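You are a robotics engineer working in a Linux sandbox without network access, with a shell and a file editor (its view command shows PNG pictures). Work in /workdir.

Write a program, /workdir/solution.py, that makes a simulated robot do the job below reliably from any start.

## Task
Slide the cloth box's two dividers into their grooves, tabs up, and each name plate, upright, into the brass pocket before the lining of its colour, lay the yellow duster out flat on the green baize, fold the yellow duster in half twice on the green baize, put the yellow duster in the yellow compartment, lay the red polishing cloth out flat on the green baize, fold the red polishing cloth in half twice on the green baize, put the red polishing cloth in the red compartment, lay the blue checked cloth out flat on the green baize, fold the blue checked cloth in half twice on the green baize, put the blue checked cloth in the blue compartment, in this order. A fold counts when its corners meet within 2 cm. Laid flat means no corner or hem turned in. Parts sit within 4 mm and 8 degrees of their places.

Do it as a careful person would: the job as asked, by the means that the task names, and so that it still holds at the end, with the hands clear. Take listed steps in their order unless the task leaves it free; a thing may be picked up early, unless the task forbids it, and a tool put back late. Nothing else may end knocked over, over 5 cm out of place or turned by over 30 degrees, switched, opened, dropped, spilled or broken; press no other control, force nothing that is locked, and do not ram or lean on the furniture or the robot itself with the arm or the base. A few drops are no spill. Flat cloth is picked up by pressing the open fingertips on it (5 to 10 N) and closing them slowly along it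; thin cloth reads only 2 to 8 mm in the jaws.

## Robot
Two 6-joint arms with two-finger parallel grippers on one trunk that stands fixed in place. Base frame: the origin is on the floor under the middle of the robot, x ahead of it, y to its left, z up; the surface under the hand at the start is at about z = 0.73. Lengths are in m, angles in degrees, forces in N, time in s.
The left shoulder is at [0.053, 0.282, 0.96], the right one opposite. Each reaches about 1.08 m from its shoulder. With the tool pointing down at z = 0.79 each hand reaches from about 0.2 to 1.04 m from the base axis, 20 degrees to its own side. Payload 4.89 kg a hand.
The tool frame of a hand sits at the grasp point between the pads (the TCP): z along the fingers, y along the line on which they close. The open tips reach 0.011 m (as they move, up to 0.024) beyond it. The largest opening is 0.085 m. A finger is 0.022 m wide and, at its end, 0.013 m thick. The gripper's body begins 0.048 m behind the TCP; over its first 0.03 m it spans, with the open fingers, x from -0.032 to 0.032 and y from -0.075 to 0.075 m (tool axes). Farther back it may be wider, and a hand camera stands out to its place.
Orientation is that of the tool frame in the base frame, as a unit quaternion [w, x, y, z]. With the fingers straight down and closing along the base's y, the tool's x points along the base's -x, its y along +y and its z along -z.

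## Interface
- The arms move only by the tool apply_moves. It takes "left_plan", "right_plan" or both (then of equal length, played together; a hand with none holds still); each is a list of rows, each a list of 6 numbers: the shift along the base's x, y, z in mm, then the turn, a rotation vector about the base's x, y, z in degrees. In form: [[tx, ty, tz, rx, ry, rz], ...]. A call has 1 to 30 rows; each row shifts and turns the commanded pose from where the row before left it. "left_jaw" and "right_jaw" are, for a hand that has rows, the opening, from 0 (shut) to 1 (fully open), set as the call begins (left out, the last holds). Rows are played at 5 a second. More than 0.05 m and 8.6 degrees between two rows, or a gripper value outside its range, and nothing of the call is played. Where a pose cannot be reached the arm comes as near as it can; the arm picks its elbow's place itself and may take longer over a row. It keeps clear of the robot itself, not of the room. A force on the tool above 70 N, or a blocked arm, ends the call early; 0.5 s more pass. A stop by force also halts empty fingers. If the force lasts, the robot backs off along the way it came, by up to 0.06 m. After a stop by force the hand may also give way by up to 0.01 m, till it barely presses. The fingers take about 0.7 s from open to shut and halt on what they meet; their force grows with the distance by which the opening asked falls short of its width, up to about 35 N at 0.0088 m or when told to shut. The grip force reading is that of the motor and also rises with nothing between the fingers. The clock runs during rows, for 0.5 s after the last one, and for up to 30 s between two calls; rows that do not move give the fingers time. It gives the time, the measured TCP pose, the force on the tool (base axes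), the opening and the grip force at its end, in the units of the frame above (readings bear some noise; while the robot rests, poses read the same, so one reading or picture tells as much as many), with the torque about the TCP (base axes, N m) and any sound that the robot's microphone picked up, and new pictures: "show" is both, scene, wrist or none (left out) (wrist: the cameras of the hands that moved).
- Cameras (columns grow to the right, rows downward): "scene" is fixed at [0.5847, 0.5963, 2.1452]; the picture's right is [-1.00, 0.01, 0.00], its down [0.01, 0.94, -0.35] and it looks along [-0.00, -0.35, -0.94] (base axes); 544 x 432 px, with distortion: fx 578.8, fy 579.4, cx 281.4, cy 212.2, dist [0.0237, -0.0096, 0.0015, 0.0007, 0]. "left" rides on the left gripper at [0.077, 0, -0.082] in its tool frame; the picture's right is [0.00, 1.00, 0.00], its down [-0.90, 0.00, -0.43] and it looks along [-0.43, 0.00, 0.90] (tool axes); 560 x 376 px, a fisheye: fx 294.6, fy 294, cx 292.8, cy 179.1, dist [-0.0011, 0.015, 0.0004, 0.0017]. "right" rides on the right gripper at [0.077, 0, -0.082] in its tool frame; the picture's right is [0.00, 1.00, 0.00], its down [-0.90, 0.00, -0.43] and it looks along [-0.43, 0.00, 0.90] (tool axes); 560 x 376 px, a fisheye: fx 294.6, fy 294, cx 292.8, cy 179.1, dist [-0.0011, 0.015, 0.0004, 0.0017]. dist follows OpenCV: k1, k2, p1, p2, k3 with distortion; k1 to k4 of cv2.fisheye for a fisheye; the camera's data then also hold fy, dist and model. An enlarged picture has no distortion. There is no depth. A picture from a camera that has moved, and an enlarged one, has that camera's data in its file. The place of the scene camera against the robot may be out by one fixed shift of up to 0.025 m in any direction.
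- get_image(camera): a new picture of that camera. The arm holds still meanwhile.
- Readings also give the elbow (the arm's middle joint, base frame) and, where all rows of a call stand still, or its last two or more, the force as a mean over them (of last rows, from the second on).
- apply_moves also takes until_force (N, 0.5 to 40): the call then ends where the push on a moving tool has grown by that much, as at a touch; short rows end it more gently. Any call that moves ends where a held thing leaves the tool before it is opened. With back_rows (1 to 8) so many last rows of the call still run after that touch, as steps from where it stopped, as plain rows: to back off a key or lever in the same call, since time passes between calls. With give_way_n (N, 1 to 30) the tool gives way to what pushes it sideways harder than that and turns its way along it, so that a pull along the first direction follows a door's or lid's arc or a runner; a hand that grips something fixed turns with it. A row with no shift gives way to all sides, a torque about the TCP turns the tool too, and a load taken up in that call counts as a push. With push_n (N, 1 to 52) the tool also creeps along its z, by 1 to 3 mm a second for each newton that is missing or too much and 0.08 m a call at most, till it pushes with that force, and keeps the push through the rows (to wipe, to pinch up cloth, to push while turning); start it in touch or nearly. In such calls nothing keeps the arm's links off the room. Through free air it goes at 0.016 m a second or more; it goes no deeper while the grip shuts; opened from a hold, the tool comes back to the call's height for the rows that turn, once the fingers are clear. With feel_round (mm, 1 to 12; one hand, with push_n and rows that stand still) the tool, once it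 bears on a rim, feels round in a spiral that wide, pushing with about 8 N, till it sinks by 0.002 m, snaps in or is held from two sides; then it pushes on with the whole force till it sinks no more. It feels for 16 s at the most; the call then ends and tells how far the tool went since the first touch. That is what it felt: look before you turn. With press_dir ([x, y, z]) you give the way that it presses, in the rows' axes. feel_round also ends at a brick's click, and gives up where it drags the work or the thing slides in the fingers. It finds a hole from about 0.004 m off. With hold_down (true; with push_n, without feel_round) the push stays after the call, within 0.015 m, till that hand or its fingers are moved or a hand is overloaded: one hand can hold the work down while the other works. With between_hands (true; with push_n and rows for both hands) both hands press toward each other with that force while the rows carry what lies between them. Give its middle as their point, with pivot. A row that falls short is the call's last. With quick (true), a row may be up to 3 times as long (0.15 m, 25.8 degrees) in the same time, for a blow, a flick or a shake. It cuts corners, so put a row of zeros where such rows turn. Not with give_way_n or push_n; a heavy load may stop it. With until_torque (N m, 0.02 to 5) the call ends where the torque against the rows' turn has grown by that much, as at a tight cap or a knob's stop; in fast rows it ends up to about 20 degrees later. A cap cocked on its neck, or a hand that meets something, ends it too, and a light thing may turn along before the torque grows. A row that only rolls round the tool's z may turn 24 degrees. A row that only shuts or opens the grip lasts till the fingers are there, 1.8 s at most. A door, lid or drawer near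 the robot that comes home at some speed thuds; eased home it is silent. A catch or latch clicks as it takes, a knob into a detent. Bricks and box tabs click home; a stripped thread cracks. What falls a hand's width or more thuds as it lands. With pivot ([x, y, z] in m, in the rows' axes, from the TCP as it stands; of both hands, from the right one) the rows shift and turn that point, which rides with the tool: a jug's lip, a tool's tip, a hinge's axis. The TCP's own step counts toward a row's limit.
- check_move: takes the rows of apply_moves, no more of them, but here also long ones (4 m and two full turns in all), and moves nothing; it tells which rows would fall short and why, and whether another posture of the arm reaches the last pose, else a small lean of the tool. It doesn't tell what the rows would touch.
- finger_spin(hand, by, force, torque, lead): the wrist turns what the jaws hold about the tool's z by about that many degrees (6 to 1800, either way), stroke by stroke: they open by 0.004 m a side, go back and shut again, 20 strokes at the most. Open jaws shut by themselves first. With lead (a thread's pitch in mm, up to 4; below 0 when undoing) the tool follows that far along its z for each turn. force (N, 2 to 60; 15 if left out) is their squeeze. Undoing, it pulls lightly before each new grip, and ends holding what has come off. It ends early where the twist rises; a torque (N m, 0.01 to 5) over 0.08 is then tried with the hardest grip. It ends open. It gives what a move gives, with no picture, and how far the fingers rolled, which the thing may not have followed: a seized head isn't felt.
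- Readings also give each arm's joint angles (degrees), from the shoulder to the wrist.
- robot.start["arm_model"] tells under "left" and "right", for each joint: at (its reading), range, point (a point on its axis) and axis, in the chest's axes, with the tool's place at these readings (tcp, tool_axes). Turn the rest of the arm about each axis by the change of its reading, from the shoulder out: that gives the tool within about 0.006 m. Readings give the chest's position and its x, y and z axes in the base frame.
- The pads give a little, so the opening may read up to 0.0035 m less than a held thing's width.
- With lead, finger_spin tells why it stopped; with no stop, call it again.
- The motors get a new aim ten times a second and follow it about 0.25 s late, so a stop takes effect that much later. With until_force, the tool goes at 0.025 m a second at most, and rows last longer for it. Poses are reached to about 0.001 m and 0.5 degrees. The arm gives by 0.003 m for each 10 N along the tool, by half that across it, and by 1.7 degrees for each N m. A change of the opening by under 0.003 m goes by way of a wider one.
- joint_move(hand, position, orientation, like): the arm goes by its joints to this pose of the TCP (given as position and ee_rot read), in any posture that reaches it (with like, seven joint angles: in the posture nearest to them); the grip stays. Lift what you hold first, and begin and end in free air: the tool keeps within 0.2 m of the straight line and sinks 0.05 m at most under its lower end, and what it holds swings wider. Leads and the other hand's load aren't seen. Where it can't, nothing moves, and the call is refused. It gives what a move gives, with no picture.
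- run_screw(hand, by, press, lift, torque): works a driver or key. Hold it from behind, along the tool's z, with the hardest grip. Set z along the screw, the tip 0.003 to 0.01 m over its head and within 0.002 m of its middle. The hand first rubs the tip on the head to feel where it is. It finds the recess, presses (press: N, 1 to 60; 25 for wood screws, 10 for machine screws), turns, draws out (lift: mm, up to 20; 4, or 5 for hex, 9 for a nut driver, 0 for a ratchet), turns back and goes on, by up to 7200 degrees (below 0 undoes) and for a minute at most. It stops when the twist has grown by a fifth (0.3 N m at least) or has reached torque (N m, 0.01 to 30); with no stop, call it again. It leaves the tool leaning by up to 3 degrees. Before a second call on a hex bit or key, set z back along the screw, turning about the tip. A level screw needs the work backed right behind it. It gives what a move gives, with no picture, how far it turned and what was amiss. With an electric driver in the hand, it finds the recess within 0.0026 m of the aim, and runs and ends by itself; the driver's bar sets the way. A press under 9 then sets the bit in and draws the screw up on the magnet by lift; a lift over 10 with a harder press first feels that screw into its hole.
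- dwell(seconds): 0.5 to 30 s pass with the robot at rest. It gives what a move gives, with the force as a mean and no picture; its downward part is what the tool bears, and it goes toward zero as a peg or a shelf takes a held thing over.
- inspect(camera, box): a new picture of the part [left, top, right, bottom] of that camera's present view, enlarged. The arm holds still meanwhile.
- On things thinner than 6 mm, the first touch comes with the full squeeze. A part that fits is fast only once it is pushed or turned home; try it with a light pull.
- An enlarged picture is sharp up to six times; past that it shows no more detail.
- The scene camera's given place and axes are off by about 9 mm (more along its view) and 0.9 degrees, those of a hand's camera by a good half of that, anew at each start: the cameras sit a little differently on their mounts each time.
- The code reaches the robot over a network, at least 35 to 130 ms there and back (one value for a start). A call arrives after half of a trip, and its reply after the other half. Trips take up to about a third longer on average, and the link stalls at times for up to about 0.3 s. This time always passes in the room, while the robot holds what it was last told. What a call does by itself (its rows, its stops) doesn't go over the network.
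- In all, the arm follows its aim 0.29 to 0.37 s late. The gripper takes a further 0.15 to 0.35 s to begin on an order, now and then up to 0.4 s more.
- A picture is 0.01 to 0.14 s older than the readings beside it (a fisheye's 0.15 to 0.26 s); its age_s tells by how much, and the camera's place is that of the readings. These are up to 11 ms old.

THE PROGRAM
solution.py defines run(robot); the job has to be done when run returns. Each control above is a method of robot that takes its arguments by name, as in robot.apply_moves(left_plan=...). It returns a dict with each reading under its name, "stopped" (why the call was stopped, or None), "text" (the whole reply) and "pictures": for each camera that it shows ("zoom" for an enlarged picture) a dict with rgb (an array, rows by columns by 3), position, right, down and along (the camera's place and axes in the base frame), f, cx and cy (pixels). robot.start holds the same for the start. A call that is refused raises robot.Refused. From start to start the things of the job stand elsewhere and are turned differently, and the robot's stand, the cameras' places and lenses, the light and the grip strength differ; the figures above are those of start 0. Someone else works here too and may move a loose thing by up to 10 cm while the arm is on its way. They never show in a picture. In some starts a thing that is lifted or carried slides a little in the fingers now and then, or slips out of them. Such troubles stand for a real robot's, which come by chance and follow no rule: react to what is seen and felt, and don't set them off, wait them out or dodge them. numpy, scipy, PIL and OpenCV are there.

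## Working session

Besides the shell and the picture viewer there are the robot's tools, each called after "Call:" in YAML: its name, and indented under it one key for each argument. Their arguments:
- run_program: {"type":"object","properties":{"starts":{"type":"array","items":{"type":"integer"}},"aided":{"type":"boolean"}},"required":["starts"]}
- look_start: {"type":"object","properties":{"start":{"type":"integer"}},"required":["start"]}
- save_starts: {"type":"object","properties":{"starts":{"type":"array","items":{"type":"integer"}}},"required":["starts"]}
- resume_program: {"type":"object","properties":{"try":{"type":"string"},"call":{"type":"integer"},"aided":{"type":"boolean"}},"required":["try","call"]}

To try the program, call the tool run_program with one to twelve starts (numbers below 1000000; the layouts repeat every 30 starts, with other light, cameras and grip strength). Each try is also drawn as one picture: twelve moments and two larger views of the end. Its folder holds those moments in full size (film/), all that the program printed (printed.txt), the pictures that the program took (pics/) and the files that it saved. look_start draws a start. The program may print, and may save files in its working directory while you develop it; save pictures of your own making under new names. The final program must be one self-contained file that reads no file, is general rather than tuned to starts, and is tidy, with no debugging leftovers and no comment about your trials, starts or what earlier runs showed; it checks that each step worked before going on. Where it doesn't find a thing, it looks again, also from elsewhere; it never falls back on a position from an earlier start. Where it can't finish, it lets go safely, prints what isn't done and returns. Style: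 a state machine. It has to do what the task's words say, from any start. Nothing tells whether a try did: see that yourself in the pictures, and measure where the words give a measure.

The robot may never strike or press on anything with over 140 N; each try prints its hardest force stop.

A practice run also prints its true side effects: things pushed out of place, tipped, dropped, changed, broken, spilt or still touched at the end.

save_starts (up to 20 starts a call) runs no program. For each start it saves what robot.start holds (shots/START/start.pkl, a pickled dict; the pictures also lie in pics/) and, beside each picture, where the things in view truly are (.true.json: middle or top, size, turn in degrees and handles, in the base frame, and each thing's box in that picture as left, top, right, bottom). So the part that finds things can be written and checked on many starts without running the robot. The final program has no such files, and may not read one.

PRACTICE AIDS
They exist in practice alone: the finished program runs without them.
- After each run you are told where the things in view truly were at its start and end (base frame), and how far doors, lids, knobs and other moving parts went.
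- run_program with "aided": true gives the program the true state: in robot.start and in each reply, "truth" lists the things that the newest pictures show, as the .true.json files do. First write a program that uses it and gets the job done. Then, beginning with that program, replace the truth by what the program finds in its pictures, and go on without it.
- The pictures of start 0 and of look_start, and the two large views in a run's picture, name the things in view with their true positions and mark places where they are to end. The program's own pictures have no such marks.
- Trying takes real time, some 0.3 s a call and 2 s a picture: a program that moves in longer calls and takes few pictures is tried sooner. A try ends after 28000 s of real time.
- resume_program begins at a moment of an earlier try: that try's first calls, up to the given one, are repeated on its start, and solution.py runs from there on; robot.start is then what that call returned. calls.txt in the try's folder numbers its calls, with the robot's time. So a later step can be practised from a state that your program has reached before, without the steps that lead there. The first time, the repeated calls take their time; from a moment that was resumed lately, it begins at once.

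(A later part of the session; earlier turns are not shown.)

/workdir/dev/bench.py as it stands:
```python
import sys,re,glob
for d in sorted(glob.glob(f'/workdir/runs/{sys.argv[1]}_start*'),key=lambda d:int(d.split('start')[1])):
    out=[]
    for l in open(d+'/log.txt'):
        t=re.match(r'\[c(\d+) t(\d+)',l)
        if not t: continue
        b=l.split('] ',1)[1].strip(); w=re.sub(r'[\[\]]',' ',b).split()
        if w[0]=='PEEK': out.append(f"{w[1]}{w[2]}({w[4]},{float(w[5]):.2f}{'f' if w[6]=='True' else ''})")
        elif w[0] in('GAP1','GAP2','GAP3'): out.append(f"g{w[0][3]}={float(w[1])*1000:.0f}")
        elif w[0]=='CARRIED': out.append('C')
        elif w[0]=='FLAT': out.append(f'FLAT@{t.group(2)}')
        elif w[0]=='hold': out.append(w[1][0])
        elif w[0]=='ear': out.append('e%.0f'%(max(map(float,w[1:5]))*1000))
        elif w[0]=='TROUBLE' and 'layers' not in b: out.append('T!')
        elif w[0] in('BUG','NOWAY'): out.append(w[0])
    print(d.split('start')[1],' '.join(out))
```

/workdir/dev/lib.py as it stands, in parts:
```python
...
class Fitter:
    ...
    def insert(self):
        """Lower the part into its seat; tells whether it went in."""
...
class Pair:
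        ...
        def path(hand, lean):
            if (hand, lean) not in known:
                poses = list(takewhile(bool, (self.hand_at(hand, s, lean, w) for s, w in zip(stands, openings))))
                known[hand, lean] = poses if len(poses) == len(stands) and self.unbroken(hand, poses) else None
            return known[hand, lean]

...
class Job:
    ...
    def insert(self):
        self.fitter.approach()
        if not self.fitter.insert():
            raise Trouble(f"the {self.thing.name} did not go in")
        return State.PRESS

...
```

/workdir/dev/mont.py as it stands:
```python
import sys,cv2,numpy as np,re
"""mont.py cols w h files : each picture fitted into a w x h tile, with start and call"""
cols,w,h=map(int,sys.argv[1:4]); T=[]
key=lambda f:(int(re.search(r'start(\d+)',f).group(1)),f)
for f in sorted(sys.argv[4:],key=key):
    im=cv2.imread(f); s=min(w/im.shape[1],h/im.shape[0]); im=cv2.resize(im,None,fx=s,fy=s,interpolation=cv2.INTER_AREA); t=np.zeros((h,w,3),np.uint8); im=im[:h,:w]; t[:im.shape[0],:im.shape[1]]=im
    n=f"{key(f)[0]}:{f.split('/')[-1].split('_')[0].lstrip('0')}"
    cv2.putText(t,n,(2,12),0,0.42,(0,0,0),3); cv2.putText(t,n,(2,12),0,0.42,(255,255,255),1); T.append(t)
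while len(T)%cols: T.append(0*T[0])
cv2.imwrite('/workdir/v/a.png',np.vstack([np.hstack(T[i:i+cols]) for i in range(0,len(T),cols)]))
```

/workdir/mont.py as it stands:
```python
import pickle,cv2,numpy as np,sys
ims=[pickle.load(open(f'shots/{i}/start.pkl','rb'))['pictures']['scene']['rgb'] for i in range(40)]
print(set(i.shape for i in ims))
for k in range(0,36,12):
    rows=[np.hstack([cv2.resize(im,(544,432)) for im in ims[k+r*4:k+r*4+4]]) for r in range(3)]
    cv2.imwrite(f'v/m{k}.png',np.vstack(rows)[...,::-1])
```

View /workdir/v/a.png

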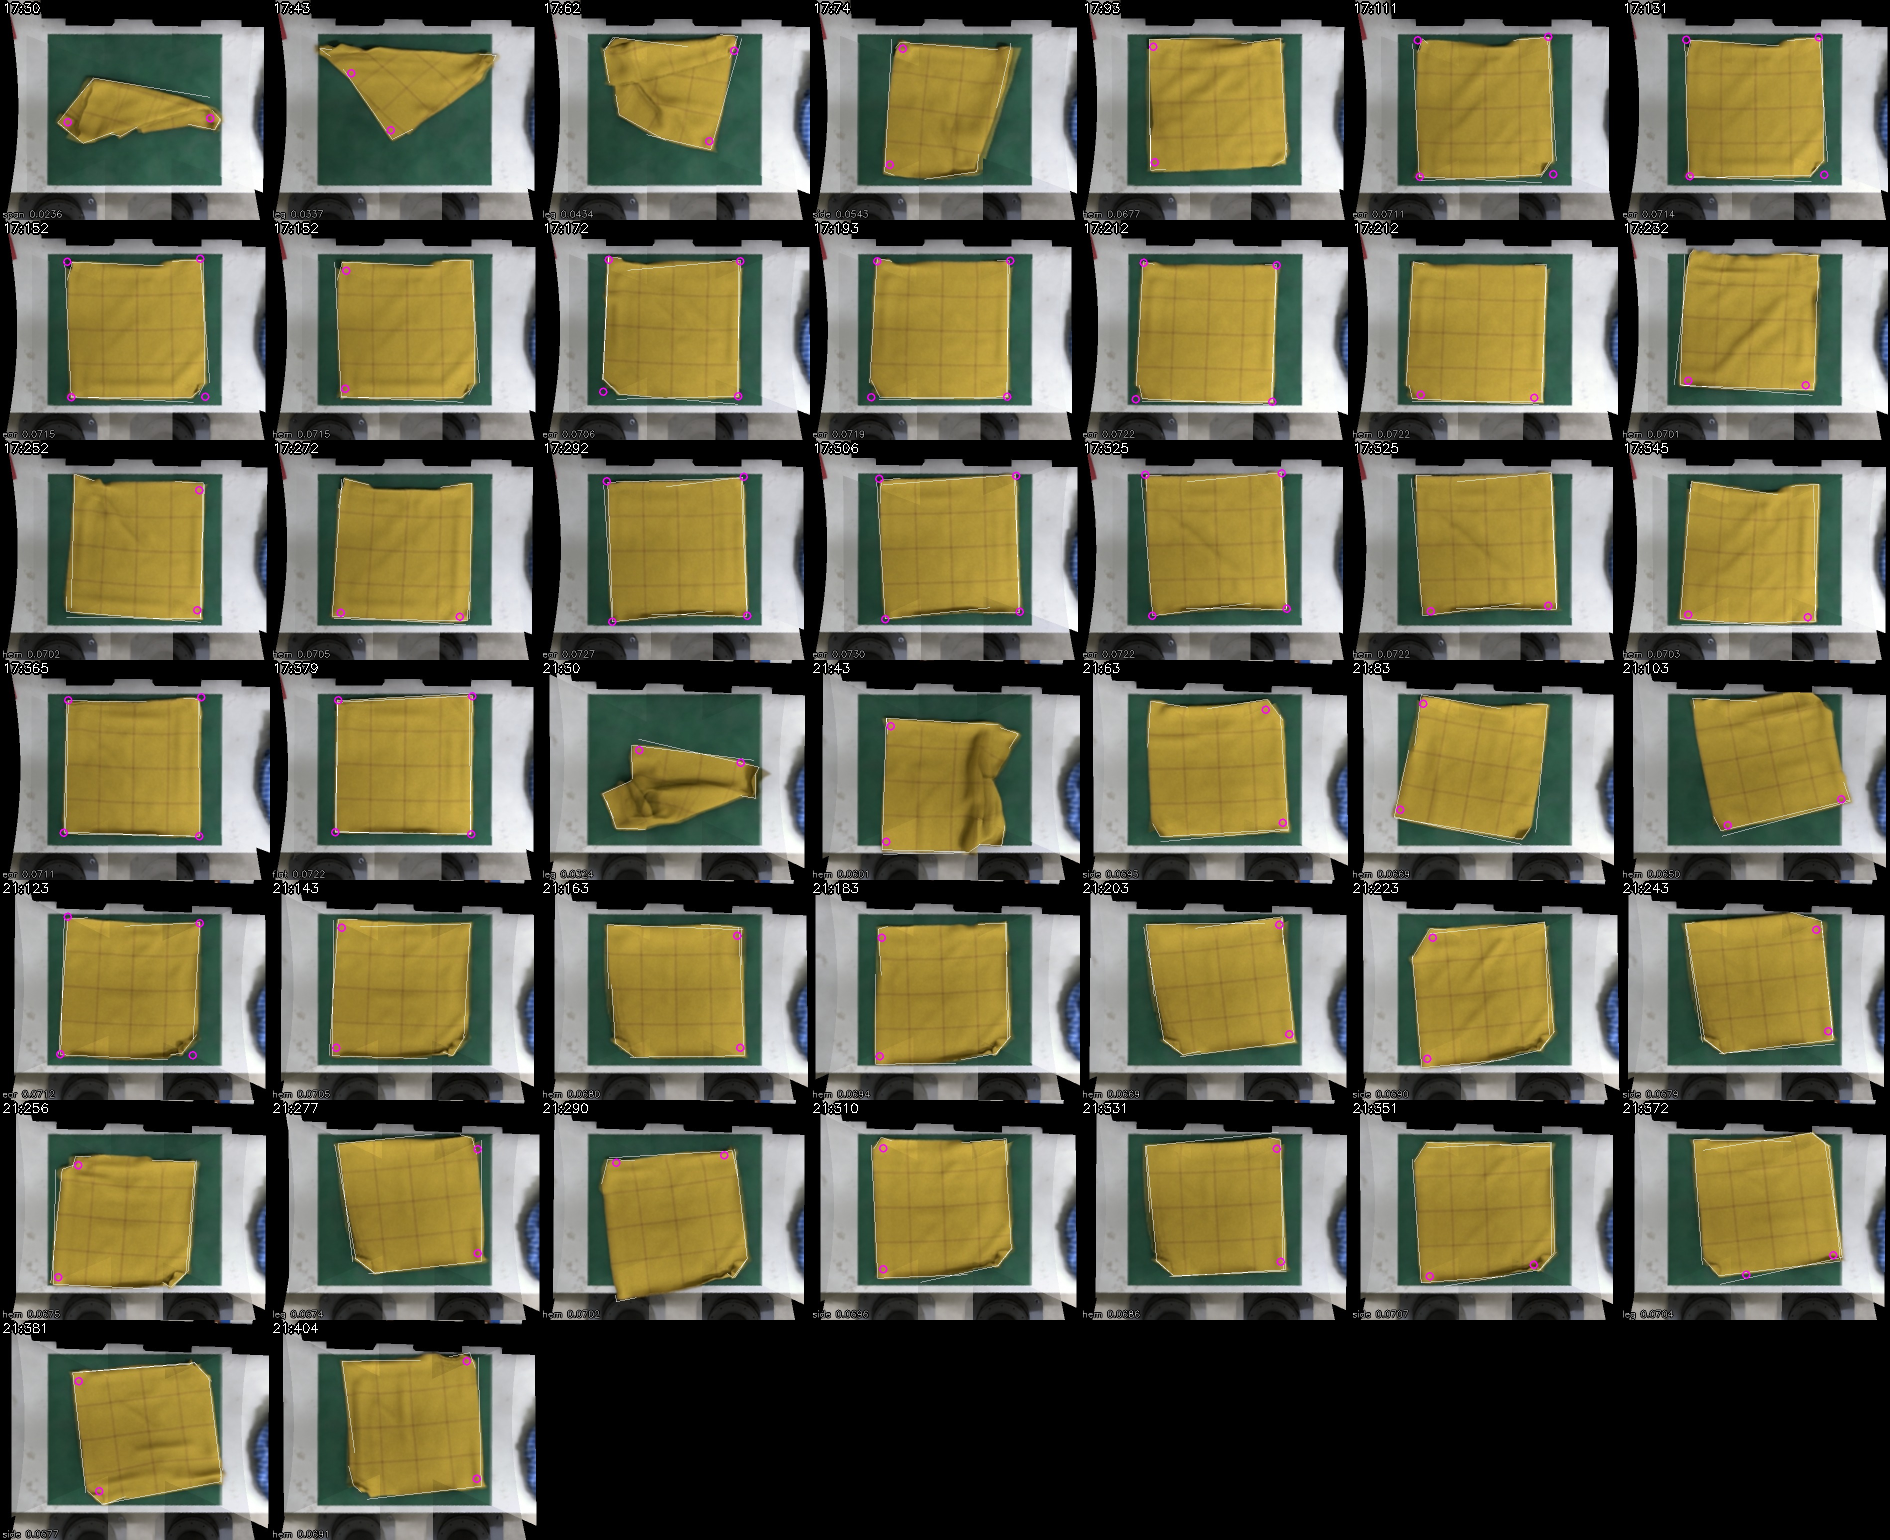

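```bash
cd /workdir; cat dev/ears.py; cat dev/dbg.py | head -80; python3 - <<'E'
import cv2
print(cv2.imread('runs/034_start21/dbg/0123_'+[f for f in __import__('os').listdir('runs/034_start21/dbg') if f.startswith('0123')][0][5:]).shape)
E
for r in 029 030 031 032; do echo == $r; python3 dev/bench.py $r | sed -E 's/ g[123]=[0-9]+//g; s/ C//g' | cut -c1-420; done
```

```text
import sys,re,glob,numpy as np
rows=[]
for run in sys.argv[1:]:
  for d in sorted(glob.glob(f'/workdir/runs/{run}_start*'),key=lambda d:int(d.split('start')[1])):
    L=open(d+'/log.txt').read().split('\n'); ev=[]
    for i,l in enumerate(L):
        m=re.match(r'\[c(\d+) t(\d+) r(\d+)\] (.*)',l)
        if not m: continue
        c,t,r,s=m.groups()
        if s.startswith('open?'):
            a=re.findall(r'\[([^\]]*)\]',s); ev.append([int(c),float(s.split()[1]),np.array(a[1].split(),float),None,int(t)])
        elif s.startswith('hold ') and ev: ev[-1][3]=s.split()[1]
        elif s.startswith('FLAT') and ev: ev[-1][3]='FLAT'
        elif s.startswith('heap') and ev: ev[-1][3]='heap'
        elif s.startswith('ear') and ev: ev[-1][3]='stroke'
    for a,b in zip(ev,ev[1:]):
        rows.append((run,d.split('start')[1],a,b))
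import collections
print('strokes')
for run,s,a,b in rows:
    if a[3]=='stroke':
        k=a[2].argmax(); print(f"{run}:{s}:{a[0]} k{k} {a[2][k]*1000:.0f}->{b[2][k]*1000:.0f}",end=' | ')
print()
st=collections.defaultdict(list)
for run,s,a,b in rows:
    if a[3]=='hem' and a[1]>0.066: st['hem'].append((b[1],b[2]))
X=np.array([np.r_[x[0],x[1]] for x in st['hem']]); print(len(X),'hem lays from nearly flat; result flat',np.mean((X[:,0]>0.0702)&(X[:,1:].max(1)<0.005)),'ear rate per corner',(X[:,1:]>0.005).mean(0))
import os, pickle, sys, time, re
import numpy as np, cv2
np.set_printoptions(precision=4, suppress=True, linewidth=220)
_S = {"log": None, "n": 0, "t0": time.time(), "t": 0, "v": 0, "im": 0, "off": False}
def dbg(*a):
    if _S["off"]:
        if _S["off"] == "print": print(*a)
        return
    if _S["log"] is None: _S["log"] = open("log.txt", "a")
    print(f"[c{_S['n']} t{_S['t']:.0f} r{time.time()-_S['t0']:.0f}]", *a, file=_S["log"], flush=True)
def dbg_call(body, plans, jaws, options):
    r = body.readings; _S["n"] += 1; _S["t"] = r["t"]
    extra = [l[:170] for l in r["text"].split("\n") if not l.startswith(("left_", "right_", "t:", "chest", "left joints", "right joints", "stops so far"))]
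    o = ""
    for k, p in plans.items():
        h = k[:-5]
        o += f" {h[0].upper()}{len(p)} {np.array(r[h+'_position'])} F{r.get(h+'_mean force', r[h+'_contact_force'])} T{r[h+'_wrist_torque']} w{r[h+'_opening']*1000:.1f}"
    for h, g in (_S.pop("goal", None) or {}).items():
        o += f" err{h[0]}{np.round((np.array(r[h+'_position']) - g) * 1000, 1)}"
    dbg("  mv", o, options or "", extra or "")
def dbg_view(camera, picture, mount, grip=None):
    _S["n"] += 1; _S["v"] += 1
    os.makedirs("views", exist_ok=True)
    p = dict(picture); p["rgb"] = cv2.imencode(".png", p["rgb"])[1]
    pickle.dump((camera, p, mount, grip and (grip[0].p, grip[0].r, grip[1])), open(f"views/{_S['n']:04d}.pkl", "wb"))
    dbg("  look", camera)
def load_view(f):
    camera, p, mount, *g = pickle.load(open(f, "rb")); p["rgb"] = cv2.imdecode(p["rgb"], 1)
    load_view.grip = g[0] if g else None
    return camera, p, mount
def dbg_image(name, rgb):
    if _S["off"]:
        _S["last"] = rgb; return
    os.makedirs("dbg", exist_ok=True); _S["im"] += 1
    cv2.imwrite(f"dbg/{_S['n']:04d}_{_S['im']:03d}_{name}.jpg", np.ascontiguousarray(np.clip(rgb, 0, 255).astype(np.uint8)[..., ::-1]), [cv2.IMWRITE_JPEG_QUALITY, 92])
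def start_number():
    m = re.search(r"start(\d+)", os.getcwd()); return int(m.group(1)) if m else -1
def dbg_save(name, obj):
    pickle.dump(obj, open(name, "wb"))

def get_view(L, f):
    c, p, m = load_view(f); g = load_view.grip
    if len(m) == 6:
        m = np.r_[m, pickle.load(open("/workdir/dev/cal/gains.pkl", "rb"))[int(re.search(r"start(\d+)", f).group(1)), c]]
    return L.View(c, p, m[:6], m[6:], g and (L.Pose(g[0], g[1]), g[2]))
def dbg_outline(name, outline, marks=(), text=""):
    im = np.ascontiguousarray(outline.picture).astype(np.uint8); P = outline.plan
    px = lambda p: tuple(int(round(v)) for v in P.pixel(p))
    for c in getattr(outline, "corners", []):
        for u, L in c.legs: cv2.line(im, px(c.tip), px(c.tip + u * L), (255, 255, 255), 1)
    for m in marks: cv2.circle(im, px(m), 7, (255, 0, 255), 2)
    im = np.ascontiguousarray(im[::-1, ::-1])
    cv2.putText(im, f"{text} {outline.area:.4f}", (4, im.shape[0] - 6), 0, 0.6, (0, 0, 0), 3)
    cv2.putText(im, f"{text} {outline.area:.4f}", (4, im.shape[0] - 6), 0, 0.6, (255, 255, 255), 1)
    dbg_image(name, im)
def dbg_goal(body, paths):
    _S["goal"] = {h: p[-1].p for h, p in paths.items()}
def spy(name, hand="left"):
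    if _S.get("spy"): _S["spy"](name, hand)
def dbg_fit(views, edges, place, finds):
    _S["fit"] = (views, edges, place, finds)
def fit_picture(k=0, scale=1):
    views, edges, place, finds = _S["fit"]; v = views[k]
    im = cv2.resize(v.rgb.astype(np.uint8), None, fx=scale, fy=scale, interpolation=cv2.INTER_CUBIC); P = lambda p: np.round(((p + 0.5) * scale - 0.5) * 16).astype(np.int32)
    for i in set(finds[k][:, 0].astype(int)) | {i for i, e in enumerate(edges) if e.hull is None}:
        cv2.polylines(im, [P(v.project(place(np.linspace(edges[i].a, edges[i].b, 10))))], False, (0, 255, 255), 1, cv2.LINE_AA, 4)
    for r in finds[k]: cv2.circle(im, tuple(int(x) for x in P(r[2:4])), 16, (255, 0, 255), -1, cv2.LINE_AA, 4)
    return im
def dbg_shot(name, k=0):
    im = fit_picture(k); s = 560 / im.shape[1]
    dbg_image(name, cv2.resize(im, None, fx=s, fy=s, interpolation=cv2.INTER_AREA))
def note_truth(reply):
    for t in reply.get("truth") or []:
        _S.setdefault("T", {}).setdefault(t["name"], [])
    for name in {t["name"] for t in reply.get("truth") or []}:
        _S["T"][name] = [t for t in reply["truth"] if t["name"] == name]
def off_truth(name, place):
    T = _S.get("T", {}); p = place.p
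    if "divider" in name: name = "divider"
    if name == "cloth box":
(440, 540, 3)
== 029
2 h h FLAT@97 s l h h FLAT@350 s s l T! s s
3 T! T! T! T!
4 s h e7 FLAT@125 s h h h e5 FLAT@433 l h e12
7 T! T! T! T! T! T! T! T! T! T! T! T! T!
11 l h h FLAT@137 s l s e8 e8 e6 h T! e6 FLAT@482 T! h FLAT@534
16 s h h h e6 e7 FLAT@217 l h e6 FLAT@455 T! h l h FLAT@627
17 l FLAT@70 s h h e8 e8 FLAT@360 l l s s s h h h
19 T! T! T! T! T! T! T! T! T! T!
21 T! T! T! T! T! T!
26 l h e6 FLAT@122 s h h FLAT@386 s l h s
27 h h e8 FLAT@135 l h e5 FLAT@369 h h FLAT@465 l l h
28 l h h FLAT@136 l s l s h h FLAT@366 l s s s s s
== 030
61 T! l s e5 FLAT@370 T! s l l h h h h FLAT@724 T! s l s s s l l s s s h h e14 e12 e13 s h s h e12 e14 h h s e16 e21 h h s e16 h h h h h h
65 l h h e5 FLAT@369 T! s l s h e9 FLAT@673 T! l s l s s l h e12 e10 e8 h h e9 FLAT@1129 T! l h e9 e11 e6 h e8 e8 FLAT@1474 T! l s l h h h e8 FLAT@1812 T!
66 T! s l h e6 e6 e6 h e6 FLAT@469 h h e5 FLAT@698 T! s s h e6 FLAT@948 l h FLAT@1149 T! s s l h e7 FLAT@1494 T! h s l s s h h e8
68 T! h T! h s l s h e5 FLAT@493 T! s s l h h e5 FLAT@830 T! l s l s l s h h h e5 FLAT@1236 T! h h e13 e6 FLAT@1516 l s s s l h e12 h h e9
70 s l h h e6 e5 FLAT@447 l h e6 e5 FLAT@704 T! s l l h e20 FLAT@982 l h e11 e9 e7 h e6 FLAT@1259 T! l s l T! s l h h h e8 e6 FLAT@1644
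73 s l l s s l s s e6 h e7 e6 h FLAT@623 T! h l h T! l h h e14 e18 h e14 h e15 h h e17 h e13 e12 e10 h e10 e9 e8 h FLAT@1329 s l s l s h e11 e17 h h h h s h e16
74 s l s l h h e14 e6 e5 h e6 FLAT@545 l h h e5 FLAT@831 l s h h FLAT@1024 T! l s s l l h h h h h h h s h s s h h s h s h
75 T! l l s h e13 e12 e14 s e5 e5 FLAT@518 T! h h h e7 FLAT@718 T! l s s s l s s s l s s l h e8 e8 e5 h h h e7 FLAT@1404 T! l s s s l s FLAT@1734 h h h e14 e7 FLAT@1894
78 h h FLAT@354 T! l s h e7 FLAT@614 l h h FLAT@853 l h T! s l T! l s s h e23 h e10 e6 e6 h h h e5 FLAT@1418
80 T! l h e5 h e5 FLAT@440 s h h h FLAT@712 l h FLAT@934 l s s h e17 e17 h e13 h h T! h e6 e10 e9 h h e11 e10 e8 h h e9 e6 FLAT@1596
82 T! l h e12 e6 e5 h e7 e5 FLAT@464 T! h l h h h h e5 FLAT@747 h FLAT@927 s s l T! l h h e6 FLAT@1287 T! h h FLAT@1555 T! s s l h e12
83 s l s l s e5 FLAT@409 s l l h h FLAT@697 T! h l s h h FLAT@923 h l h e5 FLAT@1182 T! T! T! T! T! s l l h h e6 FLAT@1664
== 031
0 l l h h h e6 e6 FLAT@234 h h e6 h h e6 FLAT@430 h e8 s l h h
2 s s s l h h e5 e6 FLAT@246 l s s s l T! s s s h e20 e18 e17 h
4 s h FLAT@110 e7 FLAT@160 h FLAT@213 h e17 e13 e14 h s e8 s s l T! l s s T! s
9 s h h e7 FLAT@166 T! l s l h h h h
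11 l l T! s s s l h h h e12 h h FLAT@392 l s s l s s
12 l h FLAT@99 h e6 h e7 FLAT@186 h h FLAT@282 h e6 e5 s l l s h FLAT@499 e6 e7 FLAT@578 h
17 l h h e6 FLAT@168 l l s T! s l T! l s s l T! s l h e5 FLAT@551
21 l h FLAT@102 h h FLAT@188 e26 T! h h h FLAT@335 h e8 FLAT@417 h e8 FLAT@490 e5 FLAT@521 e31 h e10 FLAT@617
26 s l s l e8 e9 e10 h FLAT@229 l s s h h h l s h FLAT@586 T!
61 l h h e6 T! h h e13 T! T! h s e16 h e9 e8 T! T! s h FLAT@569 h h
70 h h FLAT@110 l h T! h e12 h FLAT@529
74 l h h h h e6 FLAT@232 FLAT@236 h h e5 FLAT@331 FLAT@334 FLAT@354 h h h h FLAT@500 h h e5 h
== 032
0 h l h T! s h h h FLAT@263 B2(2.6,0.20f) A2(4.2,0.05f) B2(3.6,0.14) A2(3.0,0.25) B2(3.3,0.25) l h FLAT@594 A2(3.2,0.44)
2 s l h h h h e29 s e27 s s l s FLAT@434 B2(2.5,0.41) h s h e21 e19
3 l h FLAT@101 A2(4.5,0.22f) B2(3.2,0.40f) A2(3.7,0.46f) h h e13 h e11 FLAT@490 B2(3.7,0.02) B4(4.6,0.00) l
4 h h FLAT@108 B2(3.1,0.05f) A2(7.8,0.33f) B2(3.3,0.11) A2(6.4,0.40) B2(3.3,0.35) A2(7.2,0.60) l h h FLAT@536 B2(3.5,0.00) B4(2.4,0.01)
9 s l FLAT@100 h h h e13 e13 FLAT@322 A2(4.5,0.01f) B2(3.2,0.28f) h h e14 e12 e11 h h e14
11 l h FLAT@113 A2(3.4,0.06f) B2(3.5,0.28f) A2(3.3,0.01f) B2(2.9,0.48f) A2(2.5,0.60) B2(3.5,0.57) h h e12 h h e10 s e14
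12 s h e14 e14 FLAT@160 B2(6.8,0.00f) A2(3.5,0.11f) B2(3.4,0.38) A2(4.9,0.00) A4(7.2,0.12) B4(5.6,0.17) A4(5.8,0.26) B4(5.4,0.09) l s s h FLAT@578 h h s
17 l h h FLAT@145 A2(3.3,0.10f) T! h l h h h h h h h FLAT@572 B2(3.6,0.29) A2(3.7,0.15)
26 s s l l s T! s l l s s h h FLAT@361 h l h e15 e10 FLAT@588 B2(3.2,0.34) A2(3.5,0.04)
27 s l h h h h h h FLAT@290 A2(3.9,0.30f) l h FLAT@413 B2(4.7,0.00f) A2(3.5,0.47) B2(8.4,0.35) A2(9.8,0.33) B2(3.4,0.40)
65 l h h FLAT@131 A2(2.3,0.10f) B2(3.2,0.24f) A2(3.2,0.11f) B2(3.2,0.09f) l h h h FLAT@465 A2(3.3,0.08) B4(4.0,0.04) A4(2.2,0.00) A4(4.2,0.10) A4(3.3,0.05)
74 l h FLAT@107 B2(1.9,0.12f) A2(2.6,0.17f) B2(2.6,0.03) A4(5.5,0.00) s s s s h h h h FLAT@586 A2(2.7,0.41) B2(2.1,0.28)
```

```bash
cd /workdir; cat src/e_outline.py; sed -n 150,312p src/b_robot.py
```

```text
# ---------------------------------------------------------------- a cloth's outline

# Weights of red, green and blue that give a cloth's shading without its pattern.
PLAIN = {"yellow": (1, 0, 0), "red": (1, 0, 0), "blue": (-0.48, 0, 1)}

Corner = namedtuple("Corner", "tip legs angle blunt")


def patch_of(colour, views, plan, visible):
    """The cells of a plan that have a colour in all views in which they are visible."""
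    shown = [morph(coloured(view.colours(plan.points), colour), cv2.MORPH_CLOSE,
                   2 * int((0.003 if colour == "blue" else 0.001) / plan.cell) + 1) for view in views]
    _S["picture"] = sum(v.colours(plan.points) * s[..., None] for v, s in zip(views, visible)) / np.maximum(np.sum(visible, 0), 1)[..., None]  #DBG
    return morph(np.all(shown | ~np.array(visible), axis=0) & np.any(visible, axis=0), cv2.MORPH_OPEN, 3)


def hem_lines(view, colour, plan):
    """The cells of a plan that lie in a thin dark line, as along the edge of a layer of cloth."""
    light = np.log(np.maximum(view.colours(plan.points) @ np.float32(PLAIN[colour]), 0) + 5)
    depth = cv2.morphologyEx(cv2.GaussianBlur(light, (0, 0), 0.6), cv2.MORPH_BLACKHAT, np.ones((5, 5), np.uint8))
    offsets = np.indices((11, 11)).T - 5
    strokes = [np.maximum(1 - np.abs(offsets @ toward(angle)), 0) for angle in range(0, 180, 15)]
    lasting = np.max([cv2.filter2D(depth, -1, stroke / stroke.sum()) for stroke in strokes], axis=0)
    noise = np.median(lasting[coloured(view.colours(plan.points), colour)])
    return without_specks((np.minimum(lasting, depth) > 0.035 + noise) & view.sees(plan.points), 16)


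def top_layer(views, colour, whole):
    """The outline of the uppermost layer of a folded cloth: what its middle is joined to without a hem between."""
    plan = Plan(whole.points.min(0) - 0.01, whole.points.max(0) + 0.01, whole.plan.points[0, 0, 2], 0.0008)
    nearest = np.argmin([np.linalg.norm(plan.points - view.pose.p, axis=-1) for view in views], axis=0)
    smooth = plan.region(whole.points) & ~np.choose(nearest, [hem_lines(view, colour, plan) for view in views])
    core = biggest_patch(cv2.erode(smooth.astype(np.uint8), np.ones((37, 37), np.uint8), borderValue=0))
    _S["picture"] = np.choose(nearest[..., None], [v.colours(plan.points) for v in views]) * (0.5 + 0.5 * smooth[..., None])  #DBG
    return Outline(cv2.dilate(core.astype(np.uint8), np.ones((41, 41), np.uint8)), plan)


class Outline:
    """The outline of the biggest patch of a plan's cells, counter-clockwise."""

    def __init__(self, mask, plan):
        self.picture = _S["picture"]  #DBG
        contours, _ = cv2.findContours(biggest_patch(mask).astype(np.uint8), cv2.RETR_EXTERNAL, cv2.CHAIN_APPROX_NONE)
        if not contours:
            raise Astray("the cloth is not where it was looked for")
        self.plan, self.points = plan, plan.place(contours[0][:, 0])
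        x, y = self.points.T
        area = np.sum(x * np.roll(y, -1) - y * np.roll(x, -1)) / 2
        self.points, self.area = self.points[::1 if area > 0 else -1], abs(area)
        self.mask = plan.region(self.points)
        rows, columns = np.nonzero(self.mask)
        self.middle = plan.place([columns.mean(), rows.mean()])
        self.corners = self.find_corners() if self.area > 0.002 else []

    def cut_off(self, views):
        """Whether it may go on beyond what the views or the plan take in."""
        unseen = ~np.any([view.sees(self.plan.points) for view in views], axis=0)
        unseen[[0, -1]] = unseen[:, [0, -1]] = True
        return np.sum(morph(unseen, cv2.MORPH_DILATE, 5) & self.mask) * self.plan.cell > 0.05

    def covers(self, points):
        return sample(self.mask.astype(np.float32), self.plan.pixel(points)) > 0.5

    def gap(self, point):
        return np.linalg.norm(self.points - point, axis=1).min()

    def within(self, point):
        """The point itself if it is covered, else the nearest one that is."""
        return point if self.covers(point) else self.points[np.argmin(np.linalg.norm(self.points - point, axis=1))]

    def leg(self, index, sense):
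        """The straight stretch that leaves the outline's point: a point of it, its way and its length."""
        run = np.roll(self.points, -index, axis=0)
        run = np.vstack([run[:1], run[:0:-1]]) if sense < 0 else run
        first = int(0.008 / self.plan.cell)
        last = first + 4
        while last < len(run) // 2:
            chord = run[last] - run[first]
            if np.abs((run[first:last] - run[first]) @ across(unit(chord))).max() > 0.002 + 0.02 * np.linalg.norm(chord):
                break
            last += 2
        part = run[first:min(last - 3, first + int(0.07 / self.plan.cell))]
        way = np.linalg.svd(part - part.mean(0))[2][0]
        return part.mean(0), way * np.sign(way @ (run[last] - run[0])), np.linalg.norm(run[last - 2] - run[0])

    def find_corners(self):
        """The outline's convex bends, each with the two straight legs that meet in it."""
        arm = int(0.02 / self.plan.cell)
        before = self.points - np.roll(self.points, arm, axis=0)
        after = np.roll(self.points, -arm, axis=0) - self.points
        bend = np.degrees(np.arctan2(before[:, 0] * after[:, 1] - before[:, 1] * after[:, 0], np.sum(before * after, 1)))
        corners = []
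        while bend.max() > 40:
            index = int(np.argmax(bend))
            bend[np.arange(index - arm, index + arm + 1) % len(bend)] = 0
            (p, u, a), (q, v, b) = self.leg(index, 1), self.leg(index, -1)
            angle = np.degrees(np.arccos(np.clip(u @ v, -1, 1)))
            tip = p + u * ((q - p) @ across(v)) / (u @ across(v)) if abs(u @ across(v)) > 0.76 else self.points[index]
            corners.append(Corner(tip, ((u, a), (v, b)), angle, self.gap(tip)))
        return corners

    def frame(self):
        """The corners of the smallest rectangle round it: near right, far right, far left, near left."""
        box = cv2.boxPoints(cv2.minAreaRect((self.points * 1000).astype(np.float32))).astype(float) / 1000
        return np.array(sorted(box, key=lambda p: heading(p - box.mean(0))))

    def size(self):
        """The width and the length of its frame."""
        return sorted(np.linalg.norm(a - b) for a, b in sides(self.frame())[:2])

    def corner_near(self, point, within=0.035):
        near = [corner for corner in self.corners if np.linalg.norm(corner.tip - point) < within]
        return min(near, key=lambda corner: np.linalg.norm(corner.tip - point), default=None)

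    def quadrilateral(self):
        """Its four outermost points, in the order of frame."""
        frame = self.frame()
        return np.array([self.points[np.argmax(self.points @ unit(p - frame.mean(0)))] for p in frame])

    def squared(self):
        """Where its four sides would meet if they ran straight on, and how much is missing at each of these points."""
        frame, tips = self.frame(), []
        for before, point, after in zip(np.roll(frame, 1, axis=0), frame, np.roll(frame, -1, axis=0)):
            axes = np.array([unit(after - point), unit(before - point)])
            outermost = self.points[np.argmin(self.points @ axes.sum(axis=0))]
            local = (self.points - outermost) @ axes.T
            lines = []
            for along, depth in (local.T, local.T[::-1]):
                near = (along > 0.022) & (along < 0.065) & (depth < 0.6 * along)
                slope = np.clip(np.polyfit(along[near], depth[near], 1)[0], -0.1, 0.1) if near.sum() > 20 else 0.0
                lines.append((slope, np.median((depth - slope * along)[near]) if near.any() else 0.0))
            (a, b), (c, d) = lines
            tips.append(outermost + np.linalg.solve([[-a, 1], [1, -c]], [b, d]) @ axes)
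        return np.array(tips), np.array([np.linalg.norm(tip - self.within(tip)) for tip in tips])

    def own_corners(self):
        """Where the cloth's corners lie if what is missing at each is turned in."""
        tips, missing = self.squared()
        return np.array([tip + unit(self.middle - tip) * max(gap, 2 * gap - 0.005) for tip, gap in zip(tips, missing)])

    def ends(self):
        """The middles of its two short sides, if it is oblong."""
        a, b, c, _ = frame = self.frame()
        return self.edge_middles(unit(max(b - a, c - b, key=np.linalg.norm)), frame.mean(0))

    def edge_middles(self, way, middle):
        """Where a line through middle enters and leaves it, moved sideways to the middle of those edges."""
        found = []
        for out in (-way, way):
            along, aside = (self.points - middle) @ out, (self.points - middle) @ across(way)
            depth = np.median(along[(along > 0) & (np.abs(aside) < 0.02)])
            band = aside[(along > depth - 0.045) & (along < depth - 0.02)]
            found.append(middle + out * depth + across(way) * (np.percentile(band, 15) + np.percentile(band, 85)) / 2)
        return found

    def straying(self, polygon):
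        """How far the outline gets from a polygon."""
        contour = (polygon * 1000).astype(np.float32)
        return max(abs(cv2.pointPolygonTest(contour, tuple(p), True)) for p in self.points[::3] * 1000) / 1000
            reply = self.robot.check_move(**{hand + "_plan": np.array(r[:30]).tolist() for hand, r in rows.items()})
        except self.robot.Refused:
            return False
        dbg("check", reply["text"][:150])  #DBG
        return "every row is in reach" in reply["text"]

    def clearance(self, poses):
        """The gap between the two arms at these poses."""
        a, b = (self.arms[hand].balls(poses[hand]) for hand in HANDS)
        return np.min(np.linalg.norm(a[:, None, :3] - b[:, :3], axis=2) - a[:, None, 3] - b[:, 3])

    def gap(self, points, without=()):
        """The gap between these points and the nearest obstacle; obstacles are lists of (pose, half size)."""
        middle, gap = points.mean(axis=0), np.inf
        for name, blocks in self.obstacles.items():
            for place, half in blocks if name not in without else ():
                if np.max(np.abs((middle - place.p) @ place.r) - half) < 0.13:
                    out = np.abs((points - place.p) @ place.r) - half
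                    gap = min(gap, np.min(np.linalg.norm(np.maximum(out, 0), axis=1) + np.minimum(out.max(axis=1), 0)))
        return gap

    def room(self, pose, opening, without=()):
        """The gap round a hand at this pose."""
        return self.gap(pose(hand_points(opening)), without)

    def outward(self, hand, point):
        return heading(np.asarray(point)[:2] - self.arms[hand].base[:2])

    def play(self, rows, jaws=None, **options):
        """Play rows for one hand or both; tells whether they ran to their end."""
        count = max(len(r) for r in rows.values())
        rows = {hand: list(r) + [np.zeros(6)] * (count - len(r)) for hand, r in rows.items()}
        orders = {hand + "_jaw": float(np.clip(width / WIDEST, 0, 1)) for hand, width in (jaws or {}).items()}
        self.jaws.update(jaws or {})
        for first in range(0, count, 30):
            plans = {hand + "_plan": [[float(v) for v in row] for row in r[first:first + 30]]
                     for hand, r in rows.items()}
            self.readings = self.robot.apply_moves(**plans, **orders, **options)
            orders = {}
            dbg_call(self, plans, jaws, options)  #DBG
            if self.readings["stopped"]:
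                return False
        return True

    def rows_along(self, paths, step, swing):
        """Rows that lead each hand through its poses, the hands keeping step with each other."""
        rows = {hand: [] for hand in paths}
        last = {hand: self.pose(hand) for hand in paths}
        for goals in zip(*paths.values()):
            goals = dict(zip(paths, goals))
            count = 1
            for hand, goal in goals.items():
                marks = self.arms[hand].between(last[hand], goal, 4)
                angle = 4.1 * max(np.linalg.norm(turn_between(a.r, b.r)) for a, b in zip(marks, marks[1:]))
                count = max(count, np.linalg.norm(goal.p - last[hand].p) / step, angle / swing)
            count = int(np.ceil(count))
            for hand, goal in goals.items():
                marks = self.arms[hand].between(last[hand], goal, count)
                rows[hand] += [np.r_[(b.p - a.p) * 1000, turn_between(a.r, b.r)] for a, b in zip(marks, marks[1:])]
            last = goals
        return rows

    def follow(self, paths, step=0.045, swing=8.0, jaws=None, rest=0, **options):
        """Lead hands through lists of poses; tells whether no stop came in between."""
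        rows = self.rows_along(paths, step, swing)
        dbg_goal(self, paths)  #DBG
        for hand in rows:
            rows[hand] += [np.zeros(6)] * rest
        return self.play(rows, jaws, **options)

    def travel(self, paths, **how):
        """Follow paths through free air, and make sure that the hands arrive."""
        done = self.follow(paths, **how)
        for hand, path in paths.items():
            if not (done and self.is_at(hand, path[-1])):
                raise Trouble(f"the {hand} hand did not get where it was sent")

    def hurry(self, paths, **how):
        """Travel well above the table, briskly if the hands are empty."""
        pace = {} if any(self.loaded(hand) for hand in paths) else {"step": 0.08, "swing": 17.0, "quick": True}
        self.travel(paths, **pace, **how)

    def shift(self, shifts, step=0.045, jaws=None, **options):
        """Shift hands from their commanded places."""
        count = max(1, int(np.ceil(max(np.linalg.norm(s) for s in shifts.values()) / step)))
        return self.play({hand: [np.r_[np.asarray(s) * 1000 / count, 0, 0, 0]] * count
                          for hand, s in shifts.items()}, jaws, **options)

    def stay(self, hands, rows=1, jaw=None, **options):
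        jaws = None if jaw is None else {hand: jaw for hand in hands}
        return self.play({hand: [np.zeros(6)] * rows for hand in hands}, jaws, **options)

    def press(self, hands):
        """Bear down with the fingertips on what lies just under them."""
        for _ in range(6):
            if all(self.force(hand)[2] > 3 for hand in hands):
                break
            self.stay(hands, 2, push_n=7)

    def pinch(self, hands):
        """Press the open fingertips down on cloth, and close them along it."""
        self.press(hands)
        self.stay(hands, 2, jaw=0, push_n=7)

    def sweep(self, ways, first, last, layers=0):
        """Pressing down, go from one opening to another with one finger at rest; ways point to the other finger.

        If the finger at rest stands on layers of cloth, the hand leans so that the other one stays on the table.
        """
        openings = np.linspace(first, last, int(np.ceil(abs(last - first) / 0.012)) + 1)
        for before, after in zip(openings, openings[1:]):
            lean = straddling(layers, after) - straddling(layers, before)
            rows = {hand: [np.r_[way * 500 * (after - before), 0, across(way) * lean, 0], np.zeros(6)]
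                    for hand, way in ways.items()}
            self.play(rows, {hand: after for hand in ways}, push_n=9 if layers and after < before else 7)

    def drag(self, shifts):
        """Press the shut fingertips on cloth, slide it along by these shifts, and lift them off."""
        self.press(list(shifts))
        self.shift({hand: at(shift, 0) for hand, shift in shifts.items()}, step=0.005, push_n=5)
        self.shift({hand: 0.04 * UP for hand in shifts})

    def loaded(self, hand):
        """Whether the fingers are shut on something."""
        return self.jaws[hand] == 0 and self.opening(hand) > 0.0006

    def look(self, camera, box=None):
        if box is None:
            reply = self.robot.get_image(camera=camera)
            _S["truth"] = reply.get("truth"); note_truth(reply)  #DBG
            picture = reply["pictures"][camera]
        else:
            picture = self.robot.inspect(camera=camera, box=[int(v) for v in box])["pictures"]["zoom"]
        grip = (self.pose(camera), self.opening(camera)) if camera in HANDS else None
        dbg_view(camera, picture, np.r_[self.mounts[camera], self.gains[camera]], grip)  #DBG
        return View(camera, picture, self.mounts[camera], self.gains[camera], grip)

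    def zoom(self, view, points, margin=0.015):
        """An enlargement, from a camera that still has this view, of these points and a margin round them."""
        pixels = view.project(np.asarray(points)[:, None] + margin * np.vstack([np.eye(3), -np.eye(3)])).reshape(-1, 2)
        low = np.clip(pixels.min(0), 0, view.size - 20)
        return self.look(view.camera, [*low, *np.clip(pixels.max(0), low + 19, view.size - 1)])

    def viewpoint(self, hand, target, distance, yaw=0.0, off_axis=15.0, lean=0.0, azimuth=None):
        """A pose from which the hand's camera sees target, off_axis degrees from the fingers' way."""
        sight = turn([0, -off_axis, 0]) @ UP
        away = self.outward(hand, target)
        for more in range(0, 61, 3):
            r = pointing(yaw, lean, yaw if azimuth is None else azimuth)
            r = turn(at(-across(toward(away)), 0) * more) @ r
            pose = Pose(np.asarray(target) - r @ (distance * sight + CAMERA), r)
            if self.reaches(hand, pose):
                return pose
        raise Trouble(f"the {hand} hand cannot get a view of that place")

    def stance(self, hand, point, yaw=0.0, lean=0.0, azimuth=0.0):
        """A pose with the TCP at point, leaned away from the shoulder no more than it takes."""
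        away = at(-across(toward(self.outward(hand, point))), 0)
        for more in range(0, 76, 3):
            pose = Pose(point, turn(away * more) @ pointing(yaw, lean, azimuth))
            if self.reaches(hand, pose):
                return pose
        raise Trouble(f"the {hand} hand cannot reach that place")
```

```bash
cd /workdir; python3 dev/mont.py 9 215 176 $(ls runs/030_start61/dbg/0*.jpg runs/030_start61/dbg/1*.jpg | grep -E "red|blue|ear|flat" | tail -30 | head -27) $(ls runs/030_start74/dbg/[01]*.jpg | grep -E "yellow|red|blue|ear|flat" | tail -20| head -18) $(ls runs/030_start73/dbg/[01]*.jpg | grep -E "yellow|red|blue|ear|flat" | sed -n 20,46p)
```

```text
(no output)
```

View /workdir/v/a.png

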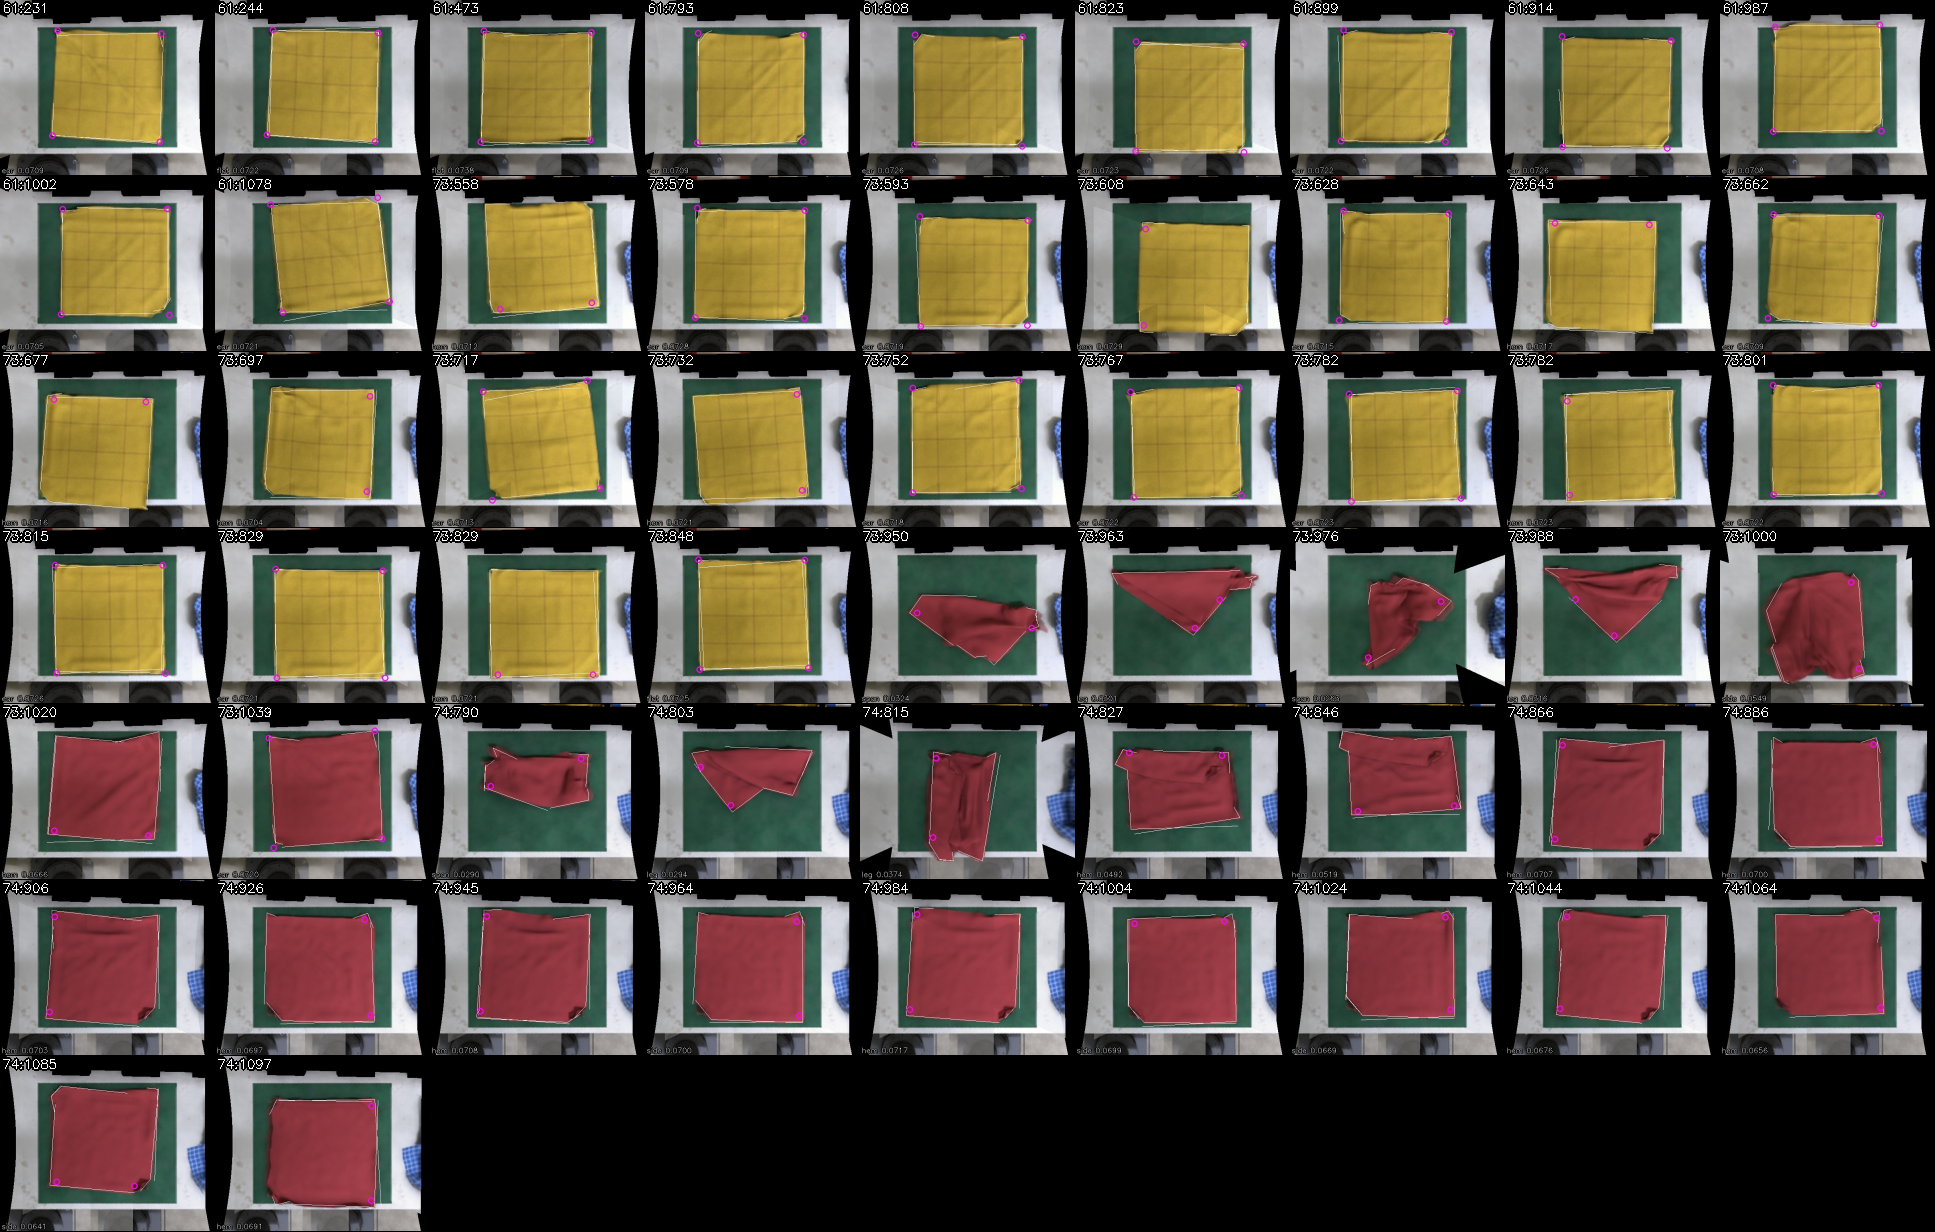

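```bash
cd /workdir; cat > dev/knots.py <<'E'
import sys,glob,re,cv2,numpy as np
sys.path.insert(0,'/workdir/dev')
def find(run,start,call):
    return sorted(glob.glob(f'/workdir/runs/{run}_start{start}/dbg/{call:04d}_*'))[0]
items=[('030',74,866,1),('030',74,886,0),('030',74,906,1),('030',74,984,1),('030',74,1064,0),('030',74,1085,1),
('034',21,83,1),('034',21,123,1),('034',21,143,1),('034',21,163,0),('034',21,223,1),('034',21,331,0),
('034',17,93,1),('034',17,111,1),('034',17,131,1),('034',17,152,1),('034',17,172,0),('034',17,193,0),
('034',66,258,1),('034',66,277,0),('034',66,297,1),('034',66,336,0),('034',66,375,1),('034',66,415,0)]
T=[]
for run,s,c,right in items:
    im=cv2.imread(find(run,s,c)); hsv=cv2.cvtColor(im,cv2.COLOR_BGR2HSV)
    m=((hsv[...,1]>110)&((hsv[...,0]<32)|(hsv[...,0]>165))&(hsv[...,2]>60)).astype(np.uint8); m=cv2.morphologyEx(m,cv2.MORPH_OPEN,np.ones((9,9)))
    n,l,st,_=cv2.connectedComponentsWithStats(m); k=1+st[1:,4].argmax(); ys,xs=np.nonzero(l==k)
    j=np.argmax(ys+(xs if right else -xs)); x,y=xs[j]+(-12 if right else 12),ys[j]-12
    t=cv2.getRectSubPix(im,(80,80),(float(x),float(y))).astype(np.float32)
    t=cv2.resize(np.clip(t*1.35,0,255),None,fx=4,fy=4,interpolation=cv2.INTER_CUBIC).clip(0,255).astype(np.uint8)
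    cv2.putText(t,f'{s}:{c}',(2,14),0,0.5,(255,255,255),1); T.append(t)
cv2.imwrite('/workdir/v/a.png',np.vstack([np.hstack(T[i:i+6]) for i in range(0,len(T),6)]))
E
python3 dev/knots.py
```

```text
(no output)
```

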